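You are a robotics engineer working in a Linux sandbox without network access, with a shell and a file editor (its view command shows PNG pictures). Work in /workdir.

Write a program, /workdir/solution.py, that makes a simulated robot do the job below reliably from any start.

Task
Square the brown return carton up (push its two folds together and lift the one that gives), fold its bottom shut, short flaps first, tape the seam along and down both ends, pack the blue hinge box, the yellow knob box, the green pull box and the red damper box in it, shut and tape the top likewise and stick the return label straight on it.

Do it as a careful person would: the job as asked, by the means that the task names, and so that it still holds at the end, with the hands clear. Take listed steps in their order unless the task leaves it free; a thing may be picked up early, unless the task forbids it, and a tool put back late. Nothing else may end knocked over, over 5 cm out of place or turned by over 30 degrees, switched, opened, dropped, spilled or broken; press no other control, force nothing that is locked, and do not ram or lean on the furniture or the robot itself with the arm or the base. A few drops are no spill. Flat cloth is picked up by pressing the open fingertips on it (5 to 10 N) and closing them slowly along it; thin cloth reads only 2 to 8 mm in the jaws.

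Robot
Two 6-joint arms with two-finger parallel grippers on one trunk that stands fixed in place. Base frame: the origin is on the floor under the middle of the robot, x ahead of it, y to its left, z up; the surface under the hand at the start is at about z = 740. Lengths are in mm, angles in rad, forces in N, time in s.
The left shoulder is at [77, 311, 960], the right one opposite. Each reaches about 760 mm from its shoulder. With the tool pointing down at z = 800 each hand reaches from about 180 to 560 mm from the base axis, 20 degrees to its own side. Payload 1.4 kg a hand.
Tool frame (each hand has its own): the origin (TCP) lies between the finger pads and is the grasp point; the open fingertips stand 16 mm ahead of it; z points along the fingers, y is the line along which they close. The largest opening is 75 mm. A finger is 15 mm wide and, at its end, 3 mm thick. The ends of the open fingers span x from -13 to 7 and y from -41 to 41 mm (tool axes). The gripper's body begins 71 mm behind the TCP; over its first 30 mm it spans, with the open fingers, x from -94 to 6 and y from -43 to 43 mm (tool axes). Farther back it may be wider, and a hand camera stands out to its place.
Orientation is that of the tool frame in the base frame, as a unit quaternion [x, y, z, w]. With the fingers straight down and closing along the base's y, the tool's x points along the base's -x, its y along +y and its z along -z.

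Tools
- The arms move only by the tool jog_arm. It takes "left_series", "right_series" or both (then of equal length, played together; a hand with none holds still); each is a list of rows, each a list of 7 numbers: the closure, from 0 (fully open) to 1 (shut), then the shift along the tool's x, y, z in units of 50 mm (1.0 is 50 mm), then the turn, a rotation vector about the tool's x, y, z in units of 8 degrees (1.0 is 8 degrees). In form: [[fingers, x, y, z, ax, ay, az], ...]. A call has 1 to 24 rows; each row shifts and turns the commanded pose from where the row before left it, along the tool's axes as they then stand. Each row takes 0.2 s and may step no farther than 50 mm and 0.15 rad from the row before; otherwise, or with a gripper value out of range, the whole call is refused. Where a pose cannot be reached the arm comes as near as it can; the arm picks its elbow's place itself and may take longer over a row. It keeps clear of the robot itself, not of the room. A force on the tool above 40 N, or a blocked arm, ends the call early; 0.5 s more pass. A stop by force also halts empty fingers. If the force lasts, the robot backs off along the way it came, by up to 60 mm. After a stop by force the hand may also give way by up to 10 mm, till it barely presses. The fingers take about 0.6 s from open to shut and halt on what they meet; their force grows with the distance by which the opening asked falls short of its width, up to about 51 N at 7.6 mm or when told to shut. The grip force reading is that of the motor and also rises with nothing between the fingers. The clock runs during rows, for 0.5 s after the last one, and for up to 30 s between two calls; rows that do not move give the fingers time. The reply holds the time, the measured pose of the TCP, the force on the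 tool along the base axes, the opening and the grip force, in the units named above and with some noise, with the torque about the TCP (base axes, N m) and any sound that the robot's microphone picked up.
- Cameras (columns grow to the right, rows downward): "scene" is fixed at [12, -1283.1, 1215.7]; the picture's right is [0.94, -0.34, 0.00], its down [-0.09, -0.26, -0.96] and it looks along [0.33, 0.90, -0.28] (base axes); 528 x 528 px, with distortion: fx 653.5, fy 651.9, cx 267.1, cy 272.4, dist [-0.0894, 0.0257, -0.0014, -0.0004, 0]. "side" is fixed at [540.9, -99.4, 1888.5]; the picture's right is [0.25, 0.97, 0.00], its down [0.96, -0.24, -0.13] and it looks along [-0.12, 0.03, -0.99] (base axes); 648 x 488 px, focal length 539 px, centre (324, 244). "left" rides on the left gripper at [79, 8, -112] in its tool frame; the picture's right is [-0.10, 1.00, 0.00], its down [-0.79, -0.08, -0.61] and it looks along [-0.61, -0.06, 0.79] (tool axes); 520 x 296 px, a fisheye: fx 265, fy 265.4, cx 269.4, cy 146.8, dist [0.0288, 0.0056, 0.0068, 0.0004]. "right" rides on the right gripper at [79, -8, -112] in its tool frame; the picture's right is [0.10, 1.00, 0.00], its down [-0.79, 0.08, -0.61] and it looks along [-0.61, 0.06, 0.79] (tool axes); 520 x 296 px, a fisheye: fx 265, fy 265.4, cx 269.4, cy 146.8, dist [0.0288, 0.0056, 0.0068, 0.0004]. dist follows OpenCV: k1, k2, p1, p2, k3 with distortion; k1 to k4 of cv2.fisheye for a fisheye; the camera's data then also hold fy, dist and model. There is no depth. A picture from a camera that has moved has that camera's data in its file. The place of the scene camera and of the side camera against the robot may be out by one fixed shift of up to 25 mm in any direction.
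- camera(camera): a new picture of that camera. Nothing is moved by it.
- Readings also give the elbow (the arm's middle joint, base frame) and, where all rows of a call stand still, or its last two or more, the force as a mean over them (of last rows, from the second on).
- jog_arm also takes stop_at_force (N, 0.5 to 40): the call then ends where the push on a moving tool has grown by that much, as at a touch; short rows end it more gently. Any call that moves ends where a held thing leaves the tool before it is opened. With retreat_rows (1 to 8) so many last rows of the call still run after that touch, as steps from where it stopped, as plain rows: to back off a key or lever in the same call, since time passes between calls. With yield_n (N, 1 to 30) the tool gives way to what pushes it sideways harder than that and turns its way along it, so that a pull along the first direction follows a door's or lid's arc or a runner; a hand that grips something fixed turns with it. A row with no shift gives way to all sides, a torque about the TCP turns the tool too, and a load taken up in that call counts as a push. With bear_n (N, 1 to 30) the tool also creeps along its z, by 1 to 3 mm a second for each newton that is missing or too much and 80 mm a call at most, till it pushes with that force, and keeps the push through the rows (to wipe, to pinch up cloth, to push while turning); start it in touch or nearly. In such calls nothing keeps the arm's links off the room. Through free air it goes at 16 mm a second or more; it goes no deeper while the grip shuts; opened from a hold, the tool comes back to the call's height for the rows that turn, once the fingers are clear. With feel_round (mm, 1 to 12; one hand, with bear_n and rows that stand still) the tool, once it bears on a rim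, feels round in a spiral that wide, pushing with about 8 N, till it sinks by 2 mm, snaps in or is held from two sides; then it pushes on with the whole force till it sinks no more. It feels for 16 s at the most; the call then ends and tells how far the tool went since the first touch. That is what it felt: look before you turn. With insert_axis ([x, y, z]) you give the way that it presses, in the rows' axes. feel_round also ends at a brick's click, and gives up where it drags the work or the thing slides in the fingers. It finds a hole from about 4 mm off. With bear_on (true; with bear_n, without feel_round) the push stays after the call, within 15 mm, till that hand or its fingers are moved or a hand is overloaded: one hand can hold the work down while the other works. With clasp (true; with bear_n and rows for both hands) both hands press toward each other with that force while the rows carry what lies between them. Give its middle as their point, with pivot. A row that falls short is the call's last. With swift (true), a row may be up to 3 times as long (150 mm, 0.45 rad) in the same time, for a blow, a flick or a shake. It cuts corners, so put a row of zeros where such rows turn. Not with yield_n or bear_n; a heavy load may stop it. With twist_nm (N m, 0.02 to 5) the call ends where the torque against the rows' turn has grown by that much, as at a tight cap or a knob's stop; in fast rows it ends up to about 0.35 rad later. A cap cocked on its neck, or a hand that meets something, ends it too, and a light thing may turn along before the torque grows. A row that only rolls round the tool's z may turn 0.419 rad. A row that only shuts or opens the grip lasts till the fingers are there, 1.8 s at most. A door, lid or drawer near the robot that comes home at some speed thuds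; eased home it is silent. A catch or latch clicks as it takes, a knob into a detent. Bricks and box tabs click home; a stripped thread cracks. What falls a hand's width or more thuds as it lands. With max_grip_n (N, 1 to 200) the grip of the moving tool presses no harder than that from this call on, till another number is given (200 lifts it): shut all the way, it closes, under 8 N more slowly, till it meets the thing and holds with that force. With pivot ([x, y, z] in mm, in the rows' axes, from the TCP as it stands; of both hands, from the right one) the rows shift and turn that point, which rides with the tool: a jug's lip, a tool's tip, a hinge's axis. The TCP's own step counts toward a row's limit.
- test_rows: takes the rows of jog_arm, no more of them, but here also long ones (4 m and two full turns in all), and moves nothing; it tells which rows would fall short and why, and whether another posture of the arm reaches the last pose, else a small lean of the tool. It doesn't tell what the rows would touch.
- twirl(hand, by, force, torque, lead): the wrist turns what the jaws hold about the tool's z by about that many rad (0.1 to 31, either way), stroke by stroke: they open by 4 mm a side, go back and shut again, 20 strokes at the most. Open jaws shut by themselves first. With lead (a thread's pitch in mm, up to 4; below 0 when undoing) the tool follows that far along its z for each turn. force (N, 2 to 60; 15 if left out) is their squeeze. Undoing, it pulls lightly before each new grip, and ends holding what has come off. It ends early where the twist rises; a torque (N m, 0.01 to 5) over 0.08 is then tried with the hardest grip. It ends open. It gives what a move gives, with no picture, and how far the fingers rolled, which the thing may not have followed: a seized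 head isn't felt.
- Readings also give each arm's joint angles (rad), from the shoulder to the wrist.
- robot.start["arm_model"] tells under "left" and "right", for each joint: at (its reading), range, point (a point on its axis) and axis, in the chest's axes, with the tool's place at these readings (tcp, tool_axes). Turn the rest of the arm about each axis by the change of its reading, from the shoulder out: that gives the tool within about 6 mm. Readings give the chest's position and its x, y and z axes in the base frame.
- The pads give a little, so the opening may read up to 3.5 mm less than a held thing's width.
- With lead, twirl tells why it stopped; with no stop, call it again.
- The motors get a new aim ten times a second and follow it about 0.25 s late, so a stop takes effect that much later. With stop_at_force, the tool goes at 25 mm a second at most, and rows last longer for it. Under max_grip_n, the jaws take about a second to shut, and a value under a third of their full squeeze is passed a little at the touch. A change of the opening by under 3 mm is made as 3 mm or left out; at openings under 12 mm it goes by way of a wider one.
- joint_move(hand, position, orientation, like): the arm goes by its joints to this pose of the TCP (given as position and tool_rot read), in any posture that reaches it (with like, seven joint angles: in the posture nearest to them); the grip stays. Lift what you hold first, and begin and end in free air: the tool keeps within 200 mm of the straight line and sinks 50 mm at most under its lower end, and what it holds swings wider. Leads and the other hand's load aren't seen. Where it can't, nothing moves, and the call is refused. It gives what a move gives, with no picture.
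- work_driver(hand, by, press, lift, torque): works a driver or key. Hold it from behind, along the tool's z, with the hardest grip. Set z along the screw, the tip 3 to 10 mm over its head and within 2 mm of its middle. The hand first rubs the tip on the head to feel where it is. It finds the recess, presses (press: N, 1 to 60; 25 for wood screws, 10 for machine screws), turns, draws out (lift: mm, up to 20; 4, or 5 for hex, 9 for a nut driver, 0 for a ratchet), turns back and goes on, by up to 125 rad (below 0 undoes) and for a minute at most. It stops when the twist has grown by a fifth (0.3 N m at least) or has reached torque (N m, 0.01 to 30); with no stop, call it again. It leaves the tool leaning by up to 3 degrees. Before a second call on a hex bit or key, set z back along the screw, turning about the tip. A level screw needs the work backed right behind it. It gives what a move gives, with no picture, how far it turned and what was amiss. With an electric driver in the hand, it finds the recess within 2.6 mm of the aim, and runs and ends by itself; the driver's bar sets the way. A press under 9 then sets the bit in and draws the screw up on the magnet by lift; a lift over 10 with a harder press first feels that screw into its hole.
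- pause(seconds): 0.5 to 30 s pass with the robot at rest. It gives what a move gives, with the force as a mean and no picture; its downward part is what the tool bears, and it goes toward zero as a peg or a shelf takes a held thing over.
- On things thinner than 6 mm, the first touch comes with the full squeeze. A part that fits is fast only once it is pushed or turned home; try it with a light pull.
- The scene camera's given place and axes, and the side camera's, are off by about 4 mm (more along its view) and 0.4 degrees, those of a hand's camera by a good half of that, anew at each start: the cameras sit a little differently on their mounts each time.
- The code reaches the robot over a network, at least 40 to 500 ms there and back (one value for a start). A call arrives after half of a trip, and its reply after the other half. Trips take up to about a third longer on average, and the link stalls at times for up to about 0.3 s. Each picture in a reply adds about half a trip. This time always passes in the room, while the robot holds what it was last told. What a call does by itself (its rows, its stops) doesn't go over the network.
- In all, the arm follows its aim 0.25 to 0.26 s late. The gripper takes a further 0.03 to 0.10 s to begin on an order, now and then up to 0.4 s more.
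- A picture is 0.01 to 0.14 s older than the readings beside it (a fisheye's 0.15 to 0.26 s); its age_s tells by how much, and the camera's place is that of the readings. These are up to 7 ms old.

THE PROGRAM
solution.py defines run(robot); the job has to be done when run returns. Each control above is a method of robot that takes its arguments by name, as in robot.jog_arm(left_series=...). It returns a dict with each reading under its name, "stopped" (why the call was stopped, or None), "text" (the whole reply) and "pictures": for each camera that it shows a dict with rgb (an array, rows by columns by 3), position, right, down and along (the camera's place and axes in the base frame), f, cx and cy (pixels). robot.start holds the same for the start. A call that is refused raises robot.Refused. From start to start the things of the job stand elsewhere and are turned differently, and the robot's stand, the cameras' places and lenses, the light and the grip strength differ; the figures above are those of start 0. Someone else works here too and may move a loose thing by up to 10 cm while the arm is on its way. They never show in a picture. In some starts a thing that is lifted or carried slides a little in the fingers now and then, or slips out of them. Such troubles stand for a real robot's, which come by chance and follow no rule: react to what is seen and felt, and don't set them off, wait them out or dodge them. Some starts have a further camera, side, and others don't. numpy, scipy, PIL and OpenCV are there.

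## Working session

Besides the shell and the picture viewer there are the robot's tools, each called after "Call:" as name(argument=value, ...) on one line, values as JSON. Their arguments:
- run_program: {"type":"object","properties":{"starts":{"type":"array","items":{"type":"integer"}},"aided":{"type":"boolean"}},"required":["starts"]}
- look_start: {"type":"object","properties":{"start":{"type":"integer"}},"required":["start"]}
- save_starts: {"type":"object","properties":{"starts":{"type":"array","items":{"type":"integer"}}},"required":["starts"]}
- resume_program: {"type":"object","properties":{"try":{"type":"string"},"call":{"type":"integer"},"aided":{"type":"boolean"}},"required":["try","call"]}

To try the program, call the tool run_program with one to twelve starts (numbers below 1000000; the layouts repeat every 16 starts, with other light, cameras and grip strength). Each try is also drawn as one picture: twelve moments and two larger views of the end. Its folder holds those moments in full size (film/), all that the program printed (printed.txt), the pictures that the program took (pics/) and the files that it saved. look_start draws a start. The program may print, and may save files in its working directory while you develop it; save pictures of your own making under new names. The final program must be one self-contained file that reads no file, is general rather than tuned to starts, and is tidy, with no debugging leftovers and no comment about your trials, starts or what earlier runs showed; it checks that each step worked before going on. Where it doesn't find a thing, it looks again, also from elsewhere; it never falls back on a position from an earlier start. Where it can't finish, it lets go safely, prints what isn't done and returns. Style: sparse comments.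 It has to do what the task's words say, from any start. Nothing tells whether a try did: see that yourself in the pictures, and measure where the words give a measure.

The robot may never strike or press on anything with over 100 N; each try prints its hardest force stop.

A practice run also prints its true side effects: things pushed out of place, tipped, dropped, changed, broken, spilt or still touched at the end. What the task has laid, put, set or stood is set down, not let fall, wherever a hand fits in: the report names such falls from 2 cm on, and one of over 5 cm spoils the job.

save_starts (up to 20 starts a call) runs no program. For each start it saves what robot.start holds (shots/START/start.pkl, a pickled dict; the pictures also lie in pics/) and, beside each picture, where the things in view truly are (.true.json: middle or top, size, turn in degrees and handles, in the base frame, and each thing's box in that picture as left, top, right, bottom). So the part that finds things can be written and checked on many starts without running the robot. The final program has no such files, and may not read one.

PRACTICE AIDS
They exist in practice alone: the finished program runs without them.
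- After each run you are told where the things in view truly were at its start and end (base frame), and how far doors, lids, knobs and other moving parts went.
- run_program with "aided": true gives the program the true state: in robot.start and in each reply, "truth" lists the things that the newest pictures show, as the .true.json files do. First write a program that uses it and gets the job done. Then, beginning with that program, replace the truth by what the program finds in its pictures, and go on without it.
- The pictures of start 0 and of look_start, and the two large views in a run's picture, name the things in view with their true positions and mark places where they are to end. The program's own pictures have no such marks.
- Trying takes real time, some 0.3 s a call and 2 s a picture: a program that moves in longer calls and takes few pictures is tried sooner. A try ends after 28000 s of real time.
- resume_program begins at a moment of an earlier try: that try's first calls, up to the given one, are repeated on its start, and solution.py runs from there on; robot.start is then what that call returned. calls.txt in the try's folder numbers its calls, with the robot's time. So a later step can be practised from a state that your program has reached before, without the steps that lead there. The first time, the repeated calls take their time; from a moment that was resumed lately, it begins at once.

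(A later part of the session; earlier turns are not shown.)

```bash
cd /workdir; ls; wc -l src/*; for s in 62 66 68 71; do echo == $s; grep -n "TROUBLE\|MISS\|AGAIN\|CHECKPOINT" runs/107_start$s/log.txt | cut -c1-200; done
```

```text
__pycache__
aid.py
cal.py
cal2.py
cal3.py
cal4.py
crop.py
dev.py
dry.py
ed.py
exp_flip2.py
exp_long.py
exp_over.py
exp_square.py
exp_stand.py
exp_tape1.py
exp_tape2.py
final.py
flaplib.py
fliplib.py
fr.py
gunlib.py
la
lay.py
lb
lg
lib.py
lib0.py
ll
mk.py
mk_final.py
mm
mock.py
ov.py
pics
prog.py
runs
sheet.py
shots
sol_aid.py
solution.py
src
src_087
src_103
src_104
start0
sv.py
t.py
t10.py
t11.py
t12.py
t13.py
t14.py
t15.py
t16.py
t17.py
t18.py
t19.py
t2.py
t20.py
t21.py
t22.py
t23.py
t24.py
t25.py
t26.py
t3.py
t4.py
t5.py
t6.py
t7.py
t8.py
t9.py
tr.py
v
   176 src/a_geom.py
   171 src/b_arm.py
   193 src/c_rig.py
   264 src/d_sight.py
   103 src/e_things.py
   287 src/g_eyes.py
   342 src/h_job.py
   184 src/i_tape.py
   174 src/j_pack.py
   106 src/k_label.py
    86 src/m_work.py
  2086 total
== 62
2:[113 192s] CHECKPOINT survey
7:[141 236s] CHECKPOINT parked
16:[202 374s] CHECKPOINT square
19:[230 439s] CHECKPOINT stood
26:[261 520s] CHECKPOINT short
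42:[327 629s] CHECKPOINT long
54:[365 689s] TROUBLE stopped in row 1 (right hand): the held thing left the tool; the commanded pose is now the measured one ['<lambda>', 'tape', 'first_leg', 'roll', 'follow', 'play']
56:[399 753s] AGAIN stopped in row 1 (right hand): the held thing left the tool; the commanded pose is now the measured one
62:[455 841s] TROUBLE the gun is not to be seen ['<lambda>', 'tape', 'start_tape', 'handle', 'raise_gun', 'take_gun']
64:[480 883s] AGAIN the gun is not to be seen
70:[537 983s] TROUBLE the gun is not to be seen ['<lambda>', 'tape', 'start_tape', 'handle', 'raise_gun', 'take_gun']
72:[562 1024s] AGAIN the gun is not to be seen
78:[617 1114s] TROUBLE the gun is not to be seen ['<lambda>', 'tape', 'start_tape', 'handle', 'raise_gun', 'take_gun']
80:[642 1158s] AGAIN the gun is not to be seen
== 66
2:[113 169s] CHECKPOINT survey
7:[141 211s] CHECKPOINT parked
20:[223 384s] CHECKPOINT square
23:[253 451s] CHECKPOINT stood
30:[284 529s] CHECKPOINT short
46:[350 632s] CHECKPOINT long
53:[382 679s] MISS the gun slid in the fingers
58:[416 731s] MISS the gun slid in the fingers
95:[577 958s] CHECKPOINT taped
122:[702 1123s] CHECKPOINT cleared
127:[748 1223s] CHECKPOINT tipped
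130:[777 1288s] CHECKPOINT open
147:[863 1413s] CHECKPOINT green
160:[921 1488s] CHECKPOINT blue
173:[978 1565s] CHECKPOINT red
186:[1036 1645s] CHECKPOINT yellow
197:[1096 1769s] CHECKPOINT short2
213:[1162 1870s] CHECKPOINT long2
228:[1251 2009s] MISS the gun slid in the fingers
266:[1385 2187s] AGAIN the result does not hold
277:[1445 2278s] MISS the gun slid in the fingers
282:[1480 2330s] MISS the gun slid in the fingers
287:[1516 2385s] MISS the gun slid in the fingers
324:[1651 2564s] CHECKPOINT taped2
331:[1681 2610s] CHECKPOINT freed
335:[1709 2648s] CHECKPOINT gun
345:[1786 2791s] CHECKPOINT label
346:[1788 2795s] CHECKPOINT rest
== 68
2:[113 175s] CHECKPOINT survey
7:[141 217s] CHECKPOINT parked
20:[223 397s] CHECKPOINT square
23:[252 458s] CHECKPOINT stood
30:[283 538s] CHECKPOINT short
46:[349 637s] CHECKPOINT long
87:[481 810s] CHECKPOINT taped
102:[556 915s] CHECKPOINT cleared
107:[602 1006s] CHECKPOINT tipped
110:[631 1073s] CHECKPOINT open
123:[689 1158s] CHECKPOINT green
136:[747 1240s] CHECKPOINT blue
149:[804 1319s] CHECKPOINT red
162:[858 1398s] CHECKPOINT yellow
173:[918 1519s] CHECKPOINT short2
189:[984 1617s] CHECKPOINT long2
235:[1145 1837s] CHECKPOINT taped2
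242:[1175 1889s] CHECKPOINT freed
246:[1204 1929s] CHECKPOINT gun
256:[1278 2066s] TROUBLE the label does not lie straight ['stick_label']
258:[1303 2106s] AGAIN the label does not lie straight
262:[1331 2173s] TROUBLE the label does not lie straight ['stick_label']
264:[1356 2211s] AGAIN the label does not lie straight
268:[1384 2279s] TROUBLE the label does not lie straight ['stick_label']
270:[1408 2317s] AGAIN the label does not lie straight
274:[1436 2382s] TROUBLE the label does not lie straight ['stick_label']
276:[1461 2423s] AGAIN the label does not lie straight
== 71
2:[113 204s] CHECKPOINT survey
7:[140 251s] CHECKPOINT parked
30:[319 653s] TROUBLE the carton is not to be seen ['<lambda>', 'handle', 'square', 'find_carton']
31:[325 676s] AGAIN the carton is not to be seen
34:[372 771s] TROUBLE no room or reach to slide the carton ['<lambda>', 'handle', 'square', 'lay_ready', 'drag', 'choose']
35:[377 794s] AGAIN no room or reach to slide the carton
39:[479 985s] TROUBLE the carton is not to be seen ['<lambda>', 'handle', 'square', 'lay_ready', 'find']
40:[485 1007s] AGAIN the carton is not to be seen
50:[644 1341s] MISS the carton has moved
61:[712 1498s] CHECKPOINT square
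64:[740 1568s] CHECKPOINT stood
71:[771 1654s] CHECKPOINT short
87:[837 1767s] CHECKPOINT long
126:[969 1971s] CHECKPOINT taped
141:[1045 2092s] CHECKPOINT cleared
146:[1091 2197s] CHECKPOINT tipped
149:[1120 2268s] CHECKPOINT open
162:[1177 2361s] CHECKPOINT green
175:[1235 2460s] CHECKPOINT blue
188:[1294 2563s] CHECKPOINT red
201:[1352 2655s] CHECKPOINT yellow
212:[1412 2794s] CHECKPOINT short2
228:[1478 2908s] CHECKPOINT long2
272:[1640 3167s] CHECKPOINT taped2
279:[1670 3222s] CHECKPOINT freed
283:[1699 3268s] CHECKPOINT gun
293:[1776 3424s] CHECKPOINT label
294:[1778 3429s] CHECKPOINT rest
```

```bash
cd /workdir; cat src/g_eyes.py src/i_tape.py
```

```text
class Eyes(Rig):
    """Finds the things and keeps track of them."""

    doubted = NONE

    def rest(self, *arms):
        for arm in arms:
            aim = Aim(vec(270, 460 * arm.sign, 980), down(35 * arm.sign, 15))
            if norm(arm.pose.p - aim.point) > 30:
                self.travel(arm, aim)

    def look(self, arm):
        self.wait(.5)
        return View(arm, self.other(arm), self.call('camera', camera=arm.name)['pictures'][arm.name])

    def outlooks(self, arm, target, near, far, closure, steep=0):
        """Some comfortable aims from which the camera sees target, looking down at least so steeply."""
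        aims = (arm.gaze(target, way, down(heading(target - arm.base) + yaw, lean, side))
                for way, yaw, lean, side in self.random.uniform((near, -75, -25, -35), (far, 75, 55, 35), (400, 4)))
        aims = (aim for aim in aims if -aim.R[2] @ unit(aim.at - arm.lens) > sin(steep))
        aims = (aim for aim in aims if self.ease(arm, [aim], closure, partner=None) > 20 and self.freedom(arm, aim) > 0)
        return list(islice(aims, 12))

    def tour(self, arm, aims, closure):
        views = []
        while aims:
            self.travel(arm, aims.pop(np.argmin([norm(arm.joints(aim) - arm.q) for aim in aims])), closure)
            views.append(self.look(arm))
        return views

    def sweep(self, arm, rounds):
        """Views of the arm's side of the table, from postures that differ as much as they can."""
        aims, postures = [], [arm.q]
        for x, y in [*product((330, 520, 720), (-40, 250, 520))] * rounds:
            options = self.outlooks(arm, vec(x, y * arm.sign, TABLE + 30), 280, 480, 1)
            if options:
                aims.append(max(options, key=lambda aim: norm(arm.joints(aim) - postures, axis=1).min()))
                postures.append(arm.joints(aims[-1]))
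        views = self.tour(arm, aims, 1)
        self.rest(arm)
        return views

    def circle(self, arm, target, count, near=260, far=380, steep=0):
        """Views of target from directions that differ as much as they can."""
        options = self.outlooks(arm, target, near, far, 0, steep)
        ways, picked = np.array([aim.R @ unit(aim.at - arm.lens) for aim in options]), []
        for _ in options[:count]:
            picked.append(cdist(ways, np.vstack([ways[picked], ways.mean(0)])).min(1).argmax())
        return self.tour(arm, [options[i] for i in picked], 0)

    def each(self, arms, gather):
        views = []
        for arm in arms:
            if len(arms) > 1:
                self.rest(self.other(arm))
            views += gather(arm)
        return views

    def inside_table(self, points):
        return -distance(points * (1, 1, 0), self.table.block((-340, -600, -2000), (340, 600, 2000)))

    def blocks(self, *skip):
        return [block for name, blocks in self.room.items() if name not in ('table', 'robot', *skip) for block in blocks]

    def enter(self, name, spot):
        self.places[name] = spot
        if name in BOXES:
            corners = [(-BOXES[name] / 2, BOXES[name] / 2)]
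        else:
            corners = {'carton': [((-112, -128, 0), (262, 128, 12))], 'feeder': [((-60, -84, 0), (60, 58, 77))],
                       'gun': [((-153, -29, -29), (-15, -5, 20)), ((-18, -46, -29), (92, 63, 29)),
                               ((92, -62, -29), (153, 0, 29))]}[name]
        self.room[name] = [spot.block(*pair) for pair in corners]

    def showing(self, views, name, middle):
        """The best views of the thing's middle, with what stands in front of it masked."""
        def shows(view):
            foot = view.eye.p * (1, 1, 0) + middle * Z
            view.hide([b for b in self.blocks(name, 'unseen', 'work') if distance(foot, b) < norm(foot - middle) - 30])
            return view.sees(middle)

        views = sorted(views, key=lambda view: norm(view.eye.p - middle) ** 2 / max((view.eye.p - middle)[2], 1))
        return list(islice(filter(shows, views), 12)) or views

    def refine(self, views, name, starts, rise=1):
        """The thing's place near one of the starts, and how well it fits."""
        look = LOOKS[name]
        middle = vec(*starts[0][:2], TABLE + 20)
        x, quality = fit(self.showing(views, name, middle), lambda x: place(x[0], x[1], TABLE + look.z + x[3], x[2])(look.plates),
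                         [(*start, 0) for start in starts], (15, 15, 10, rise), look.contrast)
        return place(x[0], x[1], TABLE + look.z + x[3] * (rise > 1), x[2]), quality

    def search(self, views, name, rise=1, odds=lambda points: 1):
        """Tries the likeliest places on the table's map, and more of them while none fits well."""
        look, found = LOOKS[name], []
        for view in views:
            view.hide(self.blocks(name, 'unseen', 'work') + self.room['robot'][:1])
        chart = mosaic(views, look.level, look.likeness) * (self.inside_table(GRID) > -20) * odds(GRID)
        for starts, score in islice(spotted(chart, look.stamp, look.yaws), 10):
            spot, quality = self.refine(views, name, starts[:look.tries], rise)
            found.append((spot, quality * odds(spot.p) * (self.inside_table(spot.p) > 5), score))
            if len(found) > 2 and max(f[1] for f in found) > .45:
                break
        return max(found, key=lambda f: f[1] * f[2] ** .5)[:2]

    def judge(self, views, name, stray):
        """The thing's place, given that it has hardly strayed farther than that."""
        whiten(views)
        old = self.places[name]
        anew = self.search(views, name, odds=lambda points: 1 / (1 + (norm((points - old.p)[..., :2], axis=-1) / stray) ** 4))
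        return max(anew, self.refine(views, name, [(*old.p[:2], old.yaw)]), key=lambda found: found[1])

    def find(self, name, *arms):
        """Looks at the thing from near by, and from farther round if it does not show."""
        look = LOOKS[name]
        middle = self.places[name]((look.plates.min((0, 1)) + look.plates.max((0, 1))) / 2)
        for stray, gather in ((220, lambda arm: self.circle(arm, middle, 4 // len(arms))),
                              (300, lambda arm: self.circle(arm, middle, 5, 380, 480)), (900, lambda arm: self.sweep(arm, 1))):
            self.views = self.each(arms, gather)
            spot, quality = self.judge(self.views, name, stray)
            self.report(name, self.views, spot, quality)
            if quality > .4:
                self.enter(name, spot)
                return spot
        raise Trouble(f'the {name} is not to be seen')

    def check_stayed(self, name, *arms):
        """Checks in the hands' present pictures that the thing lies where it was found, unless that was found twice."""
        old, views = self.places[name], [self.look(arm) for arm in arms]
        spot, quality = self.refine(views, name, [(*old.p[:2], old.yaw)])
        self.report(name + ' hover', views, spot, quality)
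        if quality > .4 and norm(spot.p - old.p) < 10:
            return spot
        if norm(old.p - self.doubted) > 6:
            self.doubted = old.p
            raise Miss(f'the {name} has moved')
        return old

    def handle(self, arm, name, work):
        """Does the work, and begins it anew whenever the thing is missed or slips away."""
        for _ in range(6):
            try:
                return work()
            except Miss as miss:
                self.note('MISS', miss)
                if name not in self.room:
                    old = self.places[name]
                    self.enter(name, Place(vec(*arm.pose(arm.centre)[:2], old.p[2]), old.R))
                arm.hold()
                self.grip(arm, 0)
                lifted = arm.aim.push(NONE).by(max(TABLE + 110 - arm.aim.point[2], 0) * Z)
                self.go(arm, choose([arm.tipped(lifted, a) for a in (0, 10, 20)], arm.reach, 18, -np.inf, 'to draw back'), step=20)
        raise Trouble(f'the {name} cannot be kept in the hand')

    def find_card(self, points):
        """The instruction card is the plane that most of the high points lie in."""
        points = points[(points[:, 2] > TABLE + 85) & (self.inside_table(points) > -60)]
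        for width in (60, 25, 12, 8):
            middle = np.median(points, 0)
            normal = np.linalg.eigh(np.cov(points.T))[1][:, 0]
            points = points[np.abs((points - middle) @ normal) < width]
        card = Place(middle, frame(normal * np.sign(normal[0]), Z))
        low, high = np.percentile(card.local(points), (.5, 99.5), axis=0)
        self.room['card'] = [card.block((low[0] - 130, low[1] - 40, -3), (high[0] + 25, high[1] + 40, 150))]

    def survey(self):
        """Calibrates the arms and finds everything on the table."""
        floor = place(0, 0, TABLE)
        self.room = {'robot': self.room['robot'], 'table': self.room['table'],
                     'unseen': [floor.block((160, -900, 0), (1200, 900, 110)), floor.block((560, -900, 0), (1200, 900, 320))]}
        self.rest(self.right, self.left)
        views = self.sweep(self.left, 2) + self.sweep(self.right, 2)
        self.take_stock(views)
        self.dump("survey", views)

    def take_stock(self, views):
        points = calibrate(self.arms, views)
        whiten(views)
        wood = mosaic(views, 0, like(NONE, (30, 150, 150)))
        x, y, yaw = next(spotted(wood, plate((-340, -600, 0), 680 * X, 1200 * Y)[None], range(-15, 16)))[0][0]
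        self.table, self.places, self.qualities = place(x, y, 0, yaw), {}, []
        low = np.mean([TABLE + LOOKS[name].z - self.search(views, name, 6)[0].p[2] for name in ('gun', 'carton')])
        self.level(views, place(0, 0, low))
        self.find_card(points + low * Z)
        for name in LOOKS:
            spot, quality = self.search(views, name, 3)
            self.qualities.append(quality)
            if quality < .35:
                raise Trouble(f'the {name} is not to be seen')
            self.enter(name, spot)
        feet = np.array([spot.p - LOOKS[name].z * Z for name, spot in self.places.items()])
        middle = feet.mean(0)
        slope = np.linalg.lstsq(np.vstack([(feet - middle)[:, :2], 100 * np.eye(2)]), np.r_[(feet - middle)[:, 2], 0, 0], rcond=None)[0]
        R = spin(vec(-slope[1], slope[0], 0))
        self.level(views, Place(vec(*middle[:2], TABLE) - R @ middle, R))
        for name, spot in self.places.items():
            self.enter(name, self.refine(views, name, [(*spot.p[:2], spot.yaw)])[0])
        del self.room['unseen']

    def level(self, views, change):
        for view in views:
            view.eye = Place(change(view.eye.p), change.R @ view.eye.R)
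        for arm in self.arms:
            arm.tune(np.r_[arm.faults[:16], rotvec(change.R @ arm.seat.R)[:2], change(arm.seat.p) - arm.base])
            arm.aim, arm.aim_q = Aim(*arm.pose), arm.q

    def carton_lies(self, lying, length):
        self.carton = lying
        half = (length + FLAP) / 2
        self.room['carton'] = [lying.block((-half, -HALF_L, 0), (half, HALF_L, 2 * HALF_W))]

    def carton_stands(self, spot, height, flaps):
        self.carton = spot
        self.room['carton'] = [spot.block((-HALF_W, -HALF_L, 0), (HALF_W, HALF_L, height + flaps))]

    def fit_shell(self, views, stance):
        """The squared carton's x, y, yaw, shear and flap angles, and how well they fit."""
        old, (height, lying, shorts, longs) = self.carton, stance
        views = self.showing(views, 'carton', old(0, 0, 80 if lying else height - 40))

        def best(starts):
            return fit(views, lambda x: shell(x, height, lying), starts, (30, 30, 9, 4, 8, 8, 8, 8), ON_WOOD, creases=.6)

        for yaws in ((0,), (0, -18, 18, -36, 36)):
            x = best([(*old(x, y, 0)[:2], old.yaw + yaw, 0, *(longs[0], shorts[0]) * 2)
                      for x, y, yaw in product(range(-100, 101, 50), range(-100, 101, 50), yaws)])[0]
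            x, quality = best([(*x[:4], *angles) for angles in product(longs, shorts, repeat=2)])
            if quality > .58:
                break
        return x, quality

    def find_carton(self, *stances):
        """Looks at the squared carton from both sides and takes the stance that fits best."""
        middle = self.carton(0, 0, 80 if stances[0].lying else stances[0].height - 40)
        for count, near, steep, enough in ((3, 370, 40, .52), (4, 400, 30, .48), (5, 320, 20, .44)):
            self.views = self.each(self.arms, lambda arm: self.circle(arm, middle, count, near, near + 110, steep))
            x, quality, stance = max(((*self.fit_shell(self.views, s), s) for s in stances), key=lambda found: found[1])
            self.report_shell(self.views, x, quality, *stance)
            if quality > enough:
                break
        else:
            raise Trouble('the carton is not to be seen')
        self.stance, self.shear, self.longs, self.shorts = stance, x[3], x[4::2], x[5::2]
        if stance.lying:
            self.carton_lies(place(x[0], x[1], TABLE, x[2]), stance.height)
        else:
            self.carton_stands(place(x[0], x[1], TABLE, x[2]), stance.height, FLAP * cos(x[4:].min()) + 4)

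    def rim(self, height):
        return Place(self.carton(0, 0, height), self.carton.R)

    def tape_shown(self, height):
        """The share of the seam and of either end on which the last views show tape."""
        top, shares = self.rim(height + CARD), []
        for normal, start, end in ((Z, -105 * Y, 105 * Y), *[(s * Y, vec(0, s * HALF_L, -10), vec(0, s * HALF_L, -36)) for s in (-1, 1)]):
            points = top(np.linspace(start, end, 20)[:, None] + np.outer((-58, -8, 8, 58), X))
            shown, covered = np.zeros((2, len(points)), bool)
            for view in self.views:
                tone, seen = view.sample(view.tone, view.project(points))
                orange, seen = tone @ (0, 1, 1), seen.all(1) & (unit(view.eye.p - points[:, 0]) @ top.R @ normal > .25)
                shown |= seen
                covered |= seen & (orange[:, 1:3].min(1) - orange[:, ::3].mean(1) > .14)
            shares.append((covered | ~shown).mean())
        self.note('tape', I(100 * vec(*shares)))
        return min(shares)

    def box_inside(self, name, view):
        """Whether the box's colour shows in the carton; the brightest spots there count as white."""
        tone, seen = view.sample(view.tone, view.project(self.carton(np.stack(np.mgrid[-68:69, -104:105, 50:51], -1)[:, :, 0])))
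        tone = tone[seen]
        area = LOOKS[name].likeness(tone - tone[tone[:, 0] >= np.percentile(tone[:, 0], 96)].mean(0)).sum()
        self.note('inside', name, round(area))
        return area > 230

    def find_label(self, views, spot, droop=0):
        """The label's middle and heading near spot, or None."""
        def shape(x):
            return Place(vec(x[0], x[1], x[3]), turn(Z, x[2]) @ turn(X, -x[4]) @ turn(Y, x[5]))(LABEL_WHITE)

        for view in views:
            view.hide([])
        x, quality = fit(views, shape, [(*spot.p[:2], spot.yaw, spot.p[2], droop, 0)],
                         (20, 20, 9, *((6, 6, 3) if droop else (1.5, .5, .5))), vec(2, -1, -2))
        self.report_label(views, x, quality)
        return place(x[0], x[1], x[3], x[2]) if quality > .4 else None
    # the tape gun

    def take_gun(self, grip):
        right = self.right
        gun = self.find('gun', right)
        aim = grip.on(gun)
        self.travel(right, aim.by(80 * Z), .2)
        self.check_stayed('gun', right)
        self.go(right, aim, step=15)
        self.settle(right)
        self.grip(right, 1)
        self.st('gun', right)
        if abs(right.opening - 22) > 5:
            raise Miss('the gun was missed')
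        hub = self.hub()
        right.hold(*grip.load)
        self.put_back = partial(self.lay_gun, grip, gun)
        del self.room['gun']
        self.go(right, aim.by(90 * Z), step=12)
        return hub

    def hub(self):
        """Where the right camera sees the red hub of the held gun."""
        tone = self.look(self.right).tone[:100]
        return tone[..., 1] - tone[..., 2] > .4

    def lay_gun(self, grip, gun):
        right = self.right
        aim = grip.on(gun)
        self.travel(right, aim.by(90 * Z), pace=.7)
        self.go(right, aim.by(12 * Z), step=20)
        self.go(right, aim.by(-2 * Z), step=4)
        right.hold()
        self.go(right, aim)
        self.grip(right, .2)
        self.go(right, aim.by(80 * Z), step=25)
        self.enter('gun', gun)

    def move_gun(self, gun):
        def work():
            self.take_gun(self.carry_grip)
            self.lay_gun(self.carry_grip, gun)
        self.handle(self.right, 'gun', work)

    def gun_room(self, gun, keep=()):
        """How freely the gun would lie there."""
        balls = gun(GUN_BALLS[:, :3])
        return min(min((distance(balls, b) - GUN_BALLS[:, 3]).min() for b in [*self.blocks('gun'), *keep]),
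                   (self.inside_table(balls) + (30, 20, 10, 0, -10, -40, 0, 30, 60, 60)).min())

    def park_gun(self):
        """Lays the gun down turned, clear of the work, so that it can be taken with the camera toward its nose."""
        right = self.right
        self.gun_home = self.gun_home or self.places['gun']
        self.carry_grip = grip = choose([GunGrip(-66, lean, False) for lean in (10, 20, 30)], lambda g: self.ease(
            right, [g.on(self.gun_home).by(z * Z) for z in (0, 90)], .2, ['gun'], tips=False), 12, -10, 'to take the gun')
        self.tape_spot = choose(TAPE_SPOTS, lambda spot: distance(spot(0, -END - 20, 60), self.room['feeder'][0]), 45, 0, 'to tape')
        keep = [self.tape_spot.block((-105, -135, 0), (150, 260, 200))]

        def rate(gun):
            room = self.gun_room(gun, keep)
            aims = [g.on(gun).by(z * Z) for g in (grip, TAPING) for z in (0, 90)]
            return room - 100 if room < 0 else min(room, self.ease(right, aims, .2, ['gun', 'table']))

        spots = sorted(product(range(200, 560, 10), range(-640, -200, 20), (*range(-140, -20, 10), *range(40, 130, 10))),
                       key=lambda s: norm(vec(*s) - (330, -400, -80)))
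        self.gun_park = choose((place(x, y, GUN_HEIGHT, yaw) for x, y, yaw in spots), rate, 18, 2, 'to lay the gun aside')
        self.note('park', self.gun_park.p, self.gun_park.yaw)
        self.move_gun(self.gun_park)

    def roll(self, top, *rows, hold=None):
        """Rolls through rows of y, z, steepness, facing and force; the left hand may hold against it. Tells where it ends."""
        paths = {self.right: [TAPING.rolling(top, *row) for row in ramp(*rows, step=(9, 7, 3, 30, 2.5))]}
        if hold:
            paths[self.left] = [hold.push(hold.force - .5 * aim.force) for aim in paths[self.right]]
        self.follow(paths, free=True)
        self.note('roller', I(top.local(self.right.pose(TAPING.roller))), I(rows[-1]), self.right.pull, self.left.pull)
        return top.local(self.right.pose(TAPING.roller))

    def stand_for_tape(self, height):
        """At the left end the right arm is at full stretch and close to the trunk, so the carton's place matters."""
        def rate(spot, yaws=(-1.5, 1.5)):
            tops = [place(*spot(0, 0, height + CARD), spot.yaw + yaw) for yaw in yaws]
            return self.ease(self.right, [TAPING.rolling(top, END + 5, z, 5) for top in tops for z in (0, -LEG)], 1, ['carton'])

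        spots = [place(*(self.tape_spot.p + (x, y, 0)), self.tape_spot.yaw + yaw)
                 for y, x, yaw in product((0, -8), (4, 10, 16, 22), (1, 2, 3))]
        goal = choose(spots, rate, 9, -np.inf, 'to tape')
        self.note('tape spot', I(goal.p), goal.yaw, round(rate(goal)), round(rate(self.carton, [0])))
        self.stand_at(goal, height, 1.3, lambda spot: rate(spot, [0]) > min(rate(goal), 9) - 4)

    def start_tape(self, height):
        """Takes the gun and holds the flaps shut."""
        left, right = self.arms
        self.stand_for_tape(height)
        rim = self.rim(height)

        def raise_gun():
            hub = self.take_gun(TAPING)
            self.travel(right, TAPING.rolling(rim, -220, 200 - height, 70), pace=.7)
            change = (hub ^ self.hub()).sum() / (hub.sum() + 1)
            self.note('hub', hub.sum(), round(change, 2))
            if change > .3:
                self.put_back()
                raise Miss('the gun slid in the fingers')

        self.handle(right, 'gun', raise_gun)

        def flatten(z, force=0):
            return Aim(rim(0, 10, z), rim.R @ down(-90, 45), vec(4, 0, 16), -force * Z)

        self.travel(left, flatten(80), .25)
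        self.go(left, flatten(40), flatten(25, 8), step=8)
        left.closure = .5
        self.go(left, flatten(CARD, 14), flatten(CARD, 18), step=6)
        self.st('flattened', left); self.tell('red tape gun')
        if self.miss(left)[2] < -14:
            self.go(left, flatten(CARD), flatten(80), step=10)
            self.put_back()
            self.fold_long(height)
            raise Trouble('the flaps do not go down')
        self.carton_stands(self.carton, height, CARD)
        top = Place(rim(0, 0, CARD), rim.R)
        self.travel(right, TAPING.rolling(top, -END - 25, -LEG + 30, 80), pace=.7)
        return top

    def first_leg(self, top):
        """Rolls up the right end and hops round the corner in one stroke, since the arm is at its softest there."""
        right, y = self.right, 23 - HALF_L
        self.roll(top, (-END - 25, -LEG + 30, 80, -90, 0), (-END - 10, -LEG, 80, -90, 0), (-END - 3, -LEG, 80, -90, 0))
        stroke = [TAPING.rolling(top, *row) for row in ramp(
            (-END, -LEG, 80, -90, 0), (-END, -LEG, 80, -90, 6.5), (-END, -17, 80, -90, 6.5), (-END, -6, 80, -90, 1),
            (-END, 18, 80, -90, 0), (y, 18, 78, 0, 0), (y, 12, 78, 0, 6), step=(12, 8.5, 3, 90, 2.2))]
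        self.play({right: [aim.push(aim.force + right.pull) for aim in stroke]})
        self.note('stroke', len(stroke), I(top.local(right.pose(TAPING.roller)))); self.tell()
        if self.roll(top, (y, 12, 78, 0, 6), (y, 12, 78, 0, 9))[2] < -8:
            raise Trouble('the roller slipped off the corner')
        self.roll(top, (y, 12, 78, 0, 9), (-70, 12, 70, 0, 12))

    def tape_seam(self, top):
        left = self.left
        self.go(left, left.aim.push(NONE), left.aim.push(NONE).by(top.R @ vec(0, 60, 40)))
        self.travel(left, ALOFT, 1)
        self.roll(top, (-70, 12, 70, 0, 12), (20, 12, 55, 0, 11), (HALF_L - 8, 12, 30, 0, 10), (HALF_L - 5, 12, 28, 0, 0),
                  (END, 14, 20, 45, 0), (END + 5, 0, 15, 90, 0))

    def end_tape(self, top):
        """Tapes down the left end while the left hand holds the carton, and cuts."""
        left, right = self.arms

        def way(steep):
            return [TAPING.rolling(top, END, z, steep) for z in (-20, -LEG)]

        low = choose(range(0, 26, 5), lambda steep: self.ease(right, way(steep), skip=['carton']), 3, -8, 'to end the tape')
        self.roll(top, (END + 5, 0, 15, 90, 0), (END + 5, -20, low, 90, 0))
        holds = [Aim(top(18, y, 0), down(yaw, 32, -12), vec(3, 2, 16)) for y, yaw in product((10, -10), (-20, -5))]
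        hold = choose(holds, lambda a: self.ease(left, [a, a.by(30 * Z)], 1, ['carton'], way(low)), 35, 10, 'to hold the carton')
        self.note('hold', top.local(hold.point), I(hold.R[:, 2] * 100))
        self.travel(left, hold.by(35 * Z))
        self.go(left, hold.by(3 * Z), step=12)
        self.follow({left: [hold.push(-force * Z) for force in (3, 7, 11, 11)]}, free=True)
        self.st('hold', left); self.tell('red tape gun'); self.call('camera', camera='scene')
        self.roll(top, (END + 5, -20, low, 90, 0), (END, -20, low, 90, 1), (END, -22, low, 90, 7),
                  (END, -LEG, low, 90, 7), (END, -LEG, low, 90, 0), hold=hold.push(-11 * Z))
        self.st('hold', left); self.tell('red tape gun'); self.call('camera', camera='scene')
        self.go(left, hold, hold.by(35 * Z))
        self.travel(left, ALOFT)

    def cut_tape(self, top):
        self.go(self.right, TAPING.rolling(top, END + 6, -LEG, 30), TAPING.rolling(top, END + 25, -LEG + 10, 55),
                TAPING.rolling(top, END + 90, 30, 55), step=15, swing=5)

    def tape(self, height):
        top = self.start_tape(height)
        self.first_leg(top)
        self.tape_seam(top)
        self.end_tape(top)
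        self.cut_tape(top)
        self.handle(self.right, 'gun', lambda: 'gun' in self.room or self.lay_gun(TAPING, self.gun_park))
        self.find_carton(Stance(height, *SHUT))

    def return_gun(self):
        self.move_gun(self.gun_home)
```

```bash
cd /workdir; sed -n 42,82p runs/107_start62/log.txt | cut -c1-260; ls runs/107_start62 | head -50
```

```text
[327 629s] CHECKPOINT long
[327 629s] tape spot [437 -85 740] 6.000000000000001 33 39
[327 629s] off [ 3.9 -7.3  0.6]
[339 646s] found gun [ 350 -405  -80] err [2 0 1] q79
[343 655s] found gun hover [ 349 -402  -80] err [0 3 1] q85
[347 661s] gun r [ 324 -353  762] miss [-1  0  0] [0 0 0] F [0 0 0] o 22
[353 672s] hub 13139 0.02
[356 680s] flattened l [432 -78 913] miss [ 9 -4  8] [-2 -2  0] F [ 0  1 19] o 37
[357 680s]  carton [ 365 -100  866] yaw -84 tilt 90 | bb 90 bt 2 fb 90 lb 93 lw 90 rb 93 rw 90 | red tape gun [ 458 -312 1088] -81.7 91
[363 688s]  heard: thud
[364 688s]  carton [ 365 -100  866] yaw -84 tilt 90 | bb 90 bt 2 fb 90 lb 93 lw 90 rb 93 rw 90
[365 689s] stopped in row 1 (right hand): the held thing left the tool; the commanded pose is now the measured one
[365 689s] TROUBLE stopped in row 1 (right hand): the held thing left the tool; the commanded pose is now the measured one ['<lambda>', 'tape', 'first_leg', 'roll', 'follow', 'play']
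[399 753s] shell [444 -93   6   0  55  93  53  93] err [ 2  2 -1  1  2  0  0  0] q61
[399 753s] AGAIN stopped in row 1 (right hand): the held thing left the tool; the commanded pose is now the measured one
[399 753s] tape spot [437 -85 740] 6.000000000000001 33 41
[399 753s] off [ 6.4 -9.1 -0.3]
[411 771s] found gun [ 338 -500  120] err [-58  78 -17] q12
[426 791s] found gun [ 343 -563    5] err [ -53   15 -132] q22
[455 841s] found gun [ 352 -568   15] err [ -44   10 -122] q32
[455 841s] TROUBLE the gun is not to be seen ['<lambda>', 'tape', 'start_tape', 'handle', 'raise_gun', 'take_gun']
[480 883s] shell [444 -92   6   1  56  91  53  91] err [ 2  2  0  2  3 -2  0 -2] q61
[480 883s] AGAIN the gun is not to be seen
[480 883s] tape spot [437 -85 740] 6.000000000000001 33 41
[480 883s] off [ 6.2 -8.1 -0. ]
[492 901s] found gun [ 364 -503  115] err [-32  75 -22] q14
[507 922s] found gun [ 384 -502  102] err [-13  76 -36] q18
[537 983s] found gun [ 448 -570  -42] err [  52    7 -179] q18
[537 983s] TROUBLE the gun is not to be seen ['<lambda>', 'tape', 'start_tape', 'handle', 'raise_gun', 'take_gun']
[562 1024s] shell [445 -93   6   0  56  94  55  93] err [3 2 0 0 3 0 2 0] q64
[562 1024s] AGAIN the gun is not to be seen
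[562 1024s] tape spot [437 -85 740] 6.000000000000001 33 42
[562 1024s] off [ 7.  -8.4  0. ]
[574 1043s] found gun [ 349 -506  136] err [-48  72  -1] q12
[589 1064s] found gun [ 297 -462  137] err [-99 116   0] q11
[617 1114s] found gun [ 336 -552  137] err [-61  26   0] q27
[617 1114s] TROUBLE the gun is not to be seen ['<lambda>', 'tape', 'start_tape', 'handle', 'raise_gun', 'take_gun']
[642 1158s] shell [444 -92   6   1  56  92  53  94] err [ 1  3  0  2  3 -1  0  1] q60
[642 1158s] AGAIN the gun is not to be seen
[642 1158s] Traceback (most recent call last):
  File "/workdir/dev.py", line 84, in guard
calls.txt
ck_long.pkl
ck_parked.pkl
ck_short.pkl
ck_square.pkl
ck_stood.pkl
ck_survey.pkl
film
film.png
log.txt
pics
printed.txt
shot_0178_scene.pkl
shot_0236_scene.pkl
shot_0240_scene.pkl
shot_0270_scene.pkl
shot_0290_scene.pkl
shot_0295_scene.pkl
shot_0298_scene.pkl
shot_0302_scene.pkl
shot_0306_scene.pkl
shot_0357_scene.pkl
shot_0364_scene.pkl
solution.py
views_0112_survey.pkl
views_0125_gun.pkl
views_0128_gun_hover.pkl
views_0155_carton.pkl
views_0161_carton_hover.pkl
views_0201_lying.pkl
views_0229_rim.pkl
views_0260_rim.pkl
views_0326_rim.pkl
views_0339_gun.pkl
views_0343_gun_hover.pkl
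views_0399_rim.pkl
views_0411_gun.pkl
views_0426_gun.pkl
views_0455_gun.pkl
views_0480_rim.pkl
views_0492_gun.pkl
views_0507_gun.pkl
views_0537_gun.pkl
views_0562_rim.pkl
views_0574_gun.pkl
views_0589_gun.pkl
views_0617_gun.pkl
views_0642_rim.pkl
```

```bash
cd /workdir; sed -n 355,366p runs/107_start62/calls.txt | cut -c1-300; cat runs/107_start62/printed.txt | tail -30 | cut -c1-400; ls runs/107_start62/film; cat sv.py | head -40
```

```text
355 678.5 s jog_arm
356 680.4 s jog_arm
357 680.6 s camera
358 682.0 s jog_arm
359 683.1 s jog_arm
360 684.2 s jog_arm
361 685.4 s jog_arm
362 686.5 s jog_arm
363 687.6 s jog_arm
364 687.8 s camera
365 689.0 s jog_arm
366 689.9 s joint_move
00_0s.png
01_49s.png
02_85s.png
03_141s.png
04_258s.png
05_352s.png
06_513s.png
07_575s.png
08_681s.png
09_804s.png
10_945s.png
11_1158s.png
from dev import *
import warnings; warnings.simplefilter('ignore')
def load(st):
    f=f'/workdir/v/sv{st}.pkl'
    if os.path.exists(f): return pickle.load(open(f,'rb'))
    arms,V,T,s0=pickle.load(open(sorted(glob.glob(f'/workdir/runs/*_start{st}/survey.pkl'))[-1],'rb'))
    T['pts']=calibrate(arms,V); whiten(V)
    pickle.dump((arms,V,T,s0),open(f,'wb')); return arms,V,T,s0
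def grid(ims,cols,sc=1,rgb=True):
    ims=[cv2.resize(np.clip(i,0,255).astype('u1'),None,fx=sc,fy=sc,interpolation=cv2.INTER_AREA if sc<1 else cv2.INTER_CUBIC) for i in ims]
    ims=[np.dstack([i]*3) if i.ndim==2 else i for i in ims]
    while len(ims)%cols: ims.append(ims[0]*0)
    cv2.imwrite('/workdir/v/a.png',np.vstack([np.hstack(ims[i:i+cols]) for i in range(0,len(ims),cols)])[:,:,::-1])
def sample(v,P,img=None):
    uv=v.project(P).astype('f4'); c=cv2.remap((v.rgb if img is None else img).astype('f4'),uv[...,0],uv[...,1],cv2.INTER_LINEAR)
    ok=cv2.remap(v.free,uv[...,0],uv[...,1],cv2.INTER_NEAREST)>0
    c[~ok]=np.nan; return c
def ortho(V,pl,z,hx,hy,res=.6,el=.6,far=520):
    a,b=np.mgrid[hy:-hy:-res,-hx:hx:res]; G=pl(np.stack([b,a,a*0],-1)); G[...,2]=z
    S=np.array([sample(v,G) for v in V if unit(v.eye.p-G.mean((0,1)))[2]>el and norm(v.eye.p-pl.p)<far])
    M=np.nan_to_num(np.nanmedian(S,0))
    for x in range(-(hx//50)*50,hx,50): M[:8,int((x+hx)/res)]=(0,255,0) if x else (255,0,0)
    for y in range(-(hy//50)*50,hy,50): M[min(int((hy-y)/res),len(M)-1),:8]=(0,255,0) if y else (255,0,0)
    return M
P=lambda t: place(*t['centre'],t['yaw'])
def overlay(v,pl,size=70,sc=4,col=(0,255,255),all_=False):
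    c=v.project(pl.reshape(-1,3).mean(0)); w,h=(size if isinstance(size,tuple) else (size,size)); x0,y0=int(c[0]-w/2),int(c[1]-h/2)
    im=np.pad(v.rgb,((400,400),(400,400),(0,0)))[max(y0+400,0):y0+400+h,max(x0+400,0):x0+400+w]
    if im.shape[:2]!=(h,w): return np.zeros((int(h*sc),int(w*sc),3),'u1')
    im=cv2.resize(im,None,fx=sc,fy=sc,interpolation=cv2.INTER_CUBIC)
    W=(CORNERS[:,None]+np.linspace(0,1,9)[:,None]*SIDES[:,None]).reshape(-1,3); Q=(W@pl).reshape(-1,3)
    vis=depth(v.eye.p,unit(Q-v.eye.p),pl)>norm(Q-v.eye.p,axis=1)-3
    for p in ((v.project(Q[vis|all_])-(x0,y0)+.5)*sc-.5): cv2.circle(im,np.round(p).astype(int).tolist(),1,col,-1)
    return im
```

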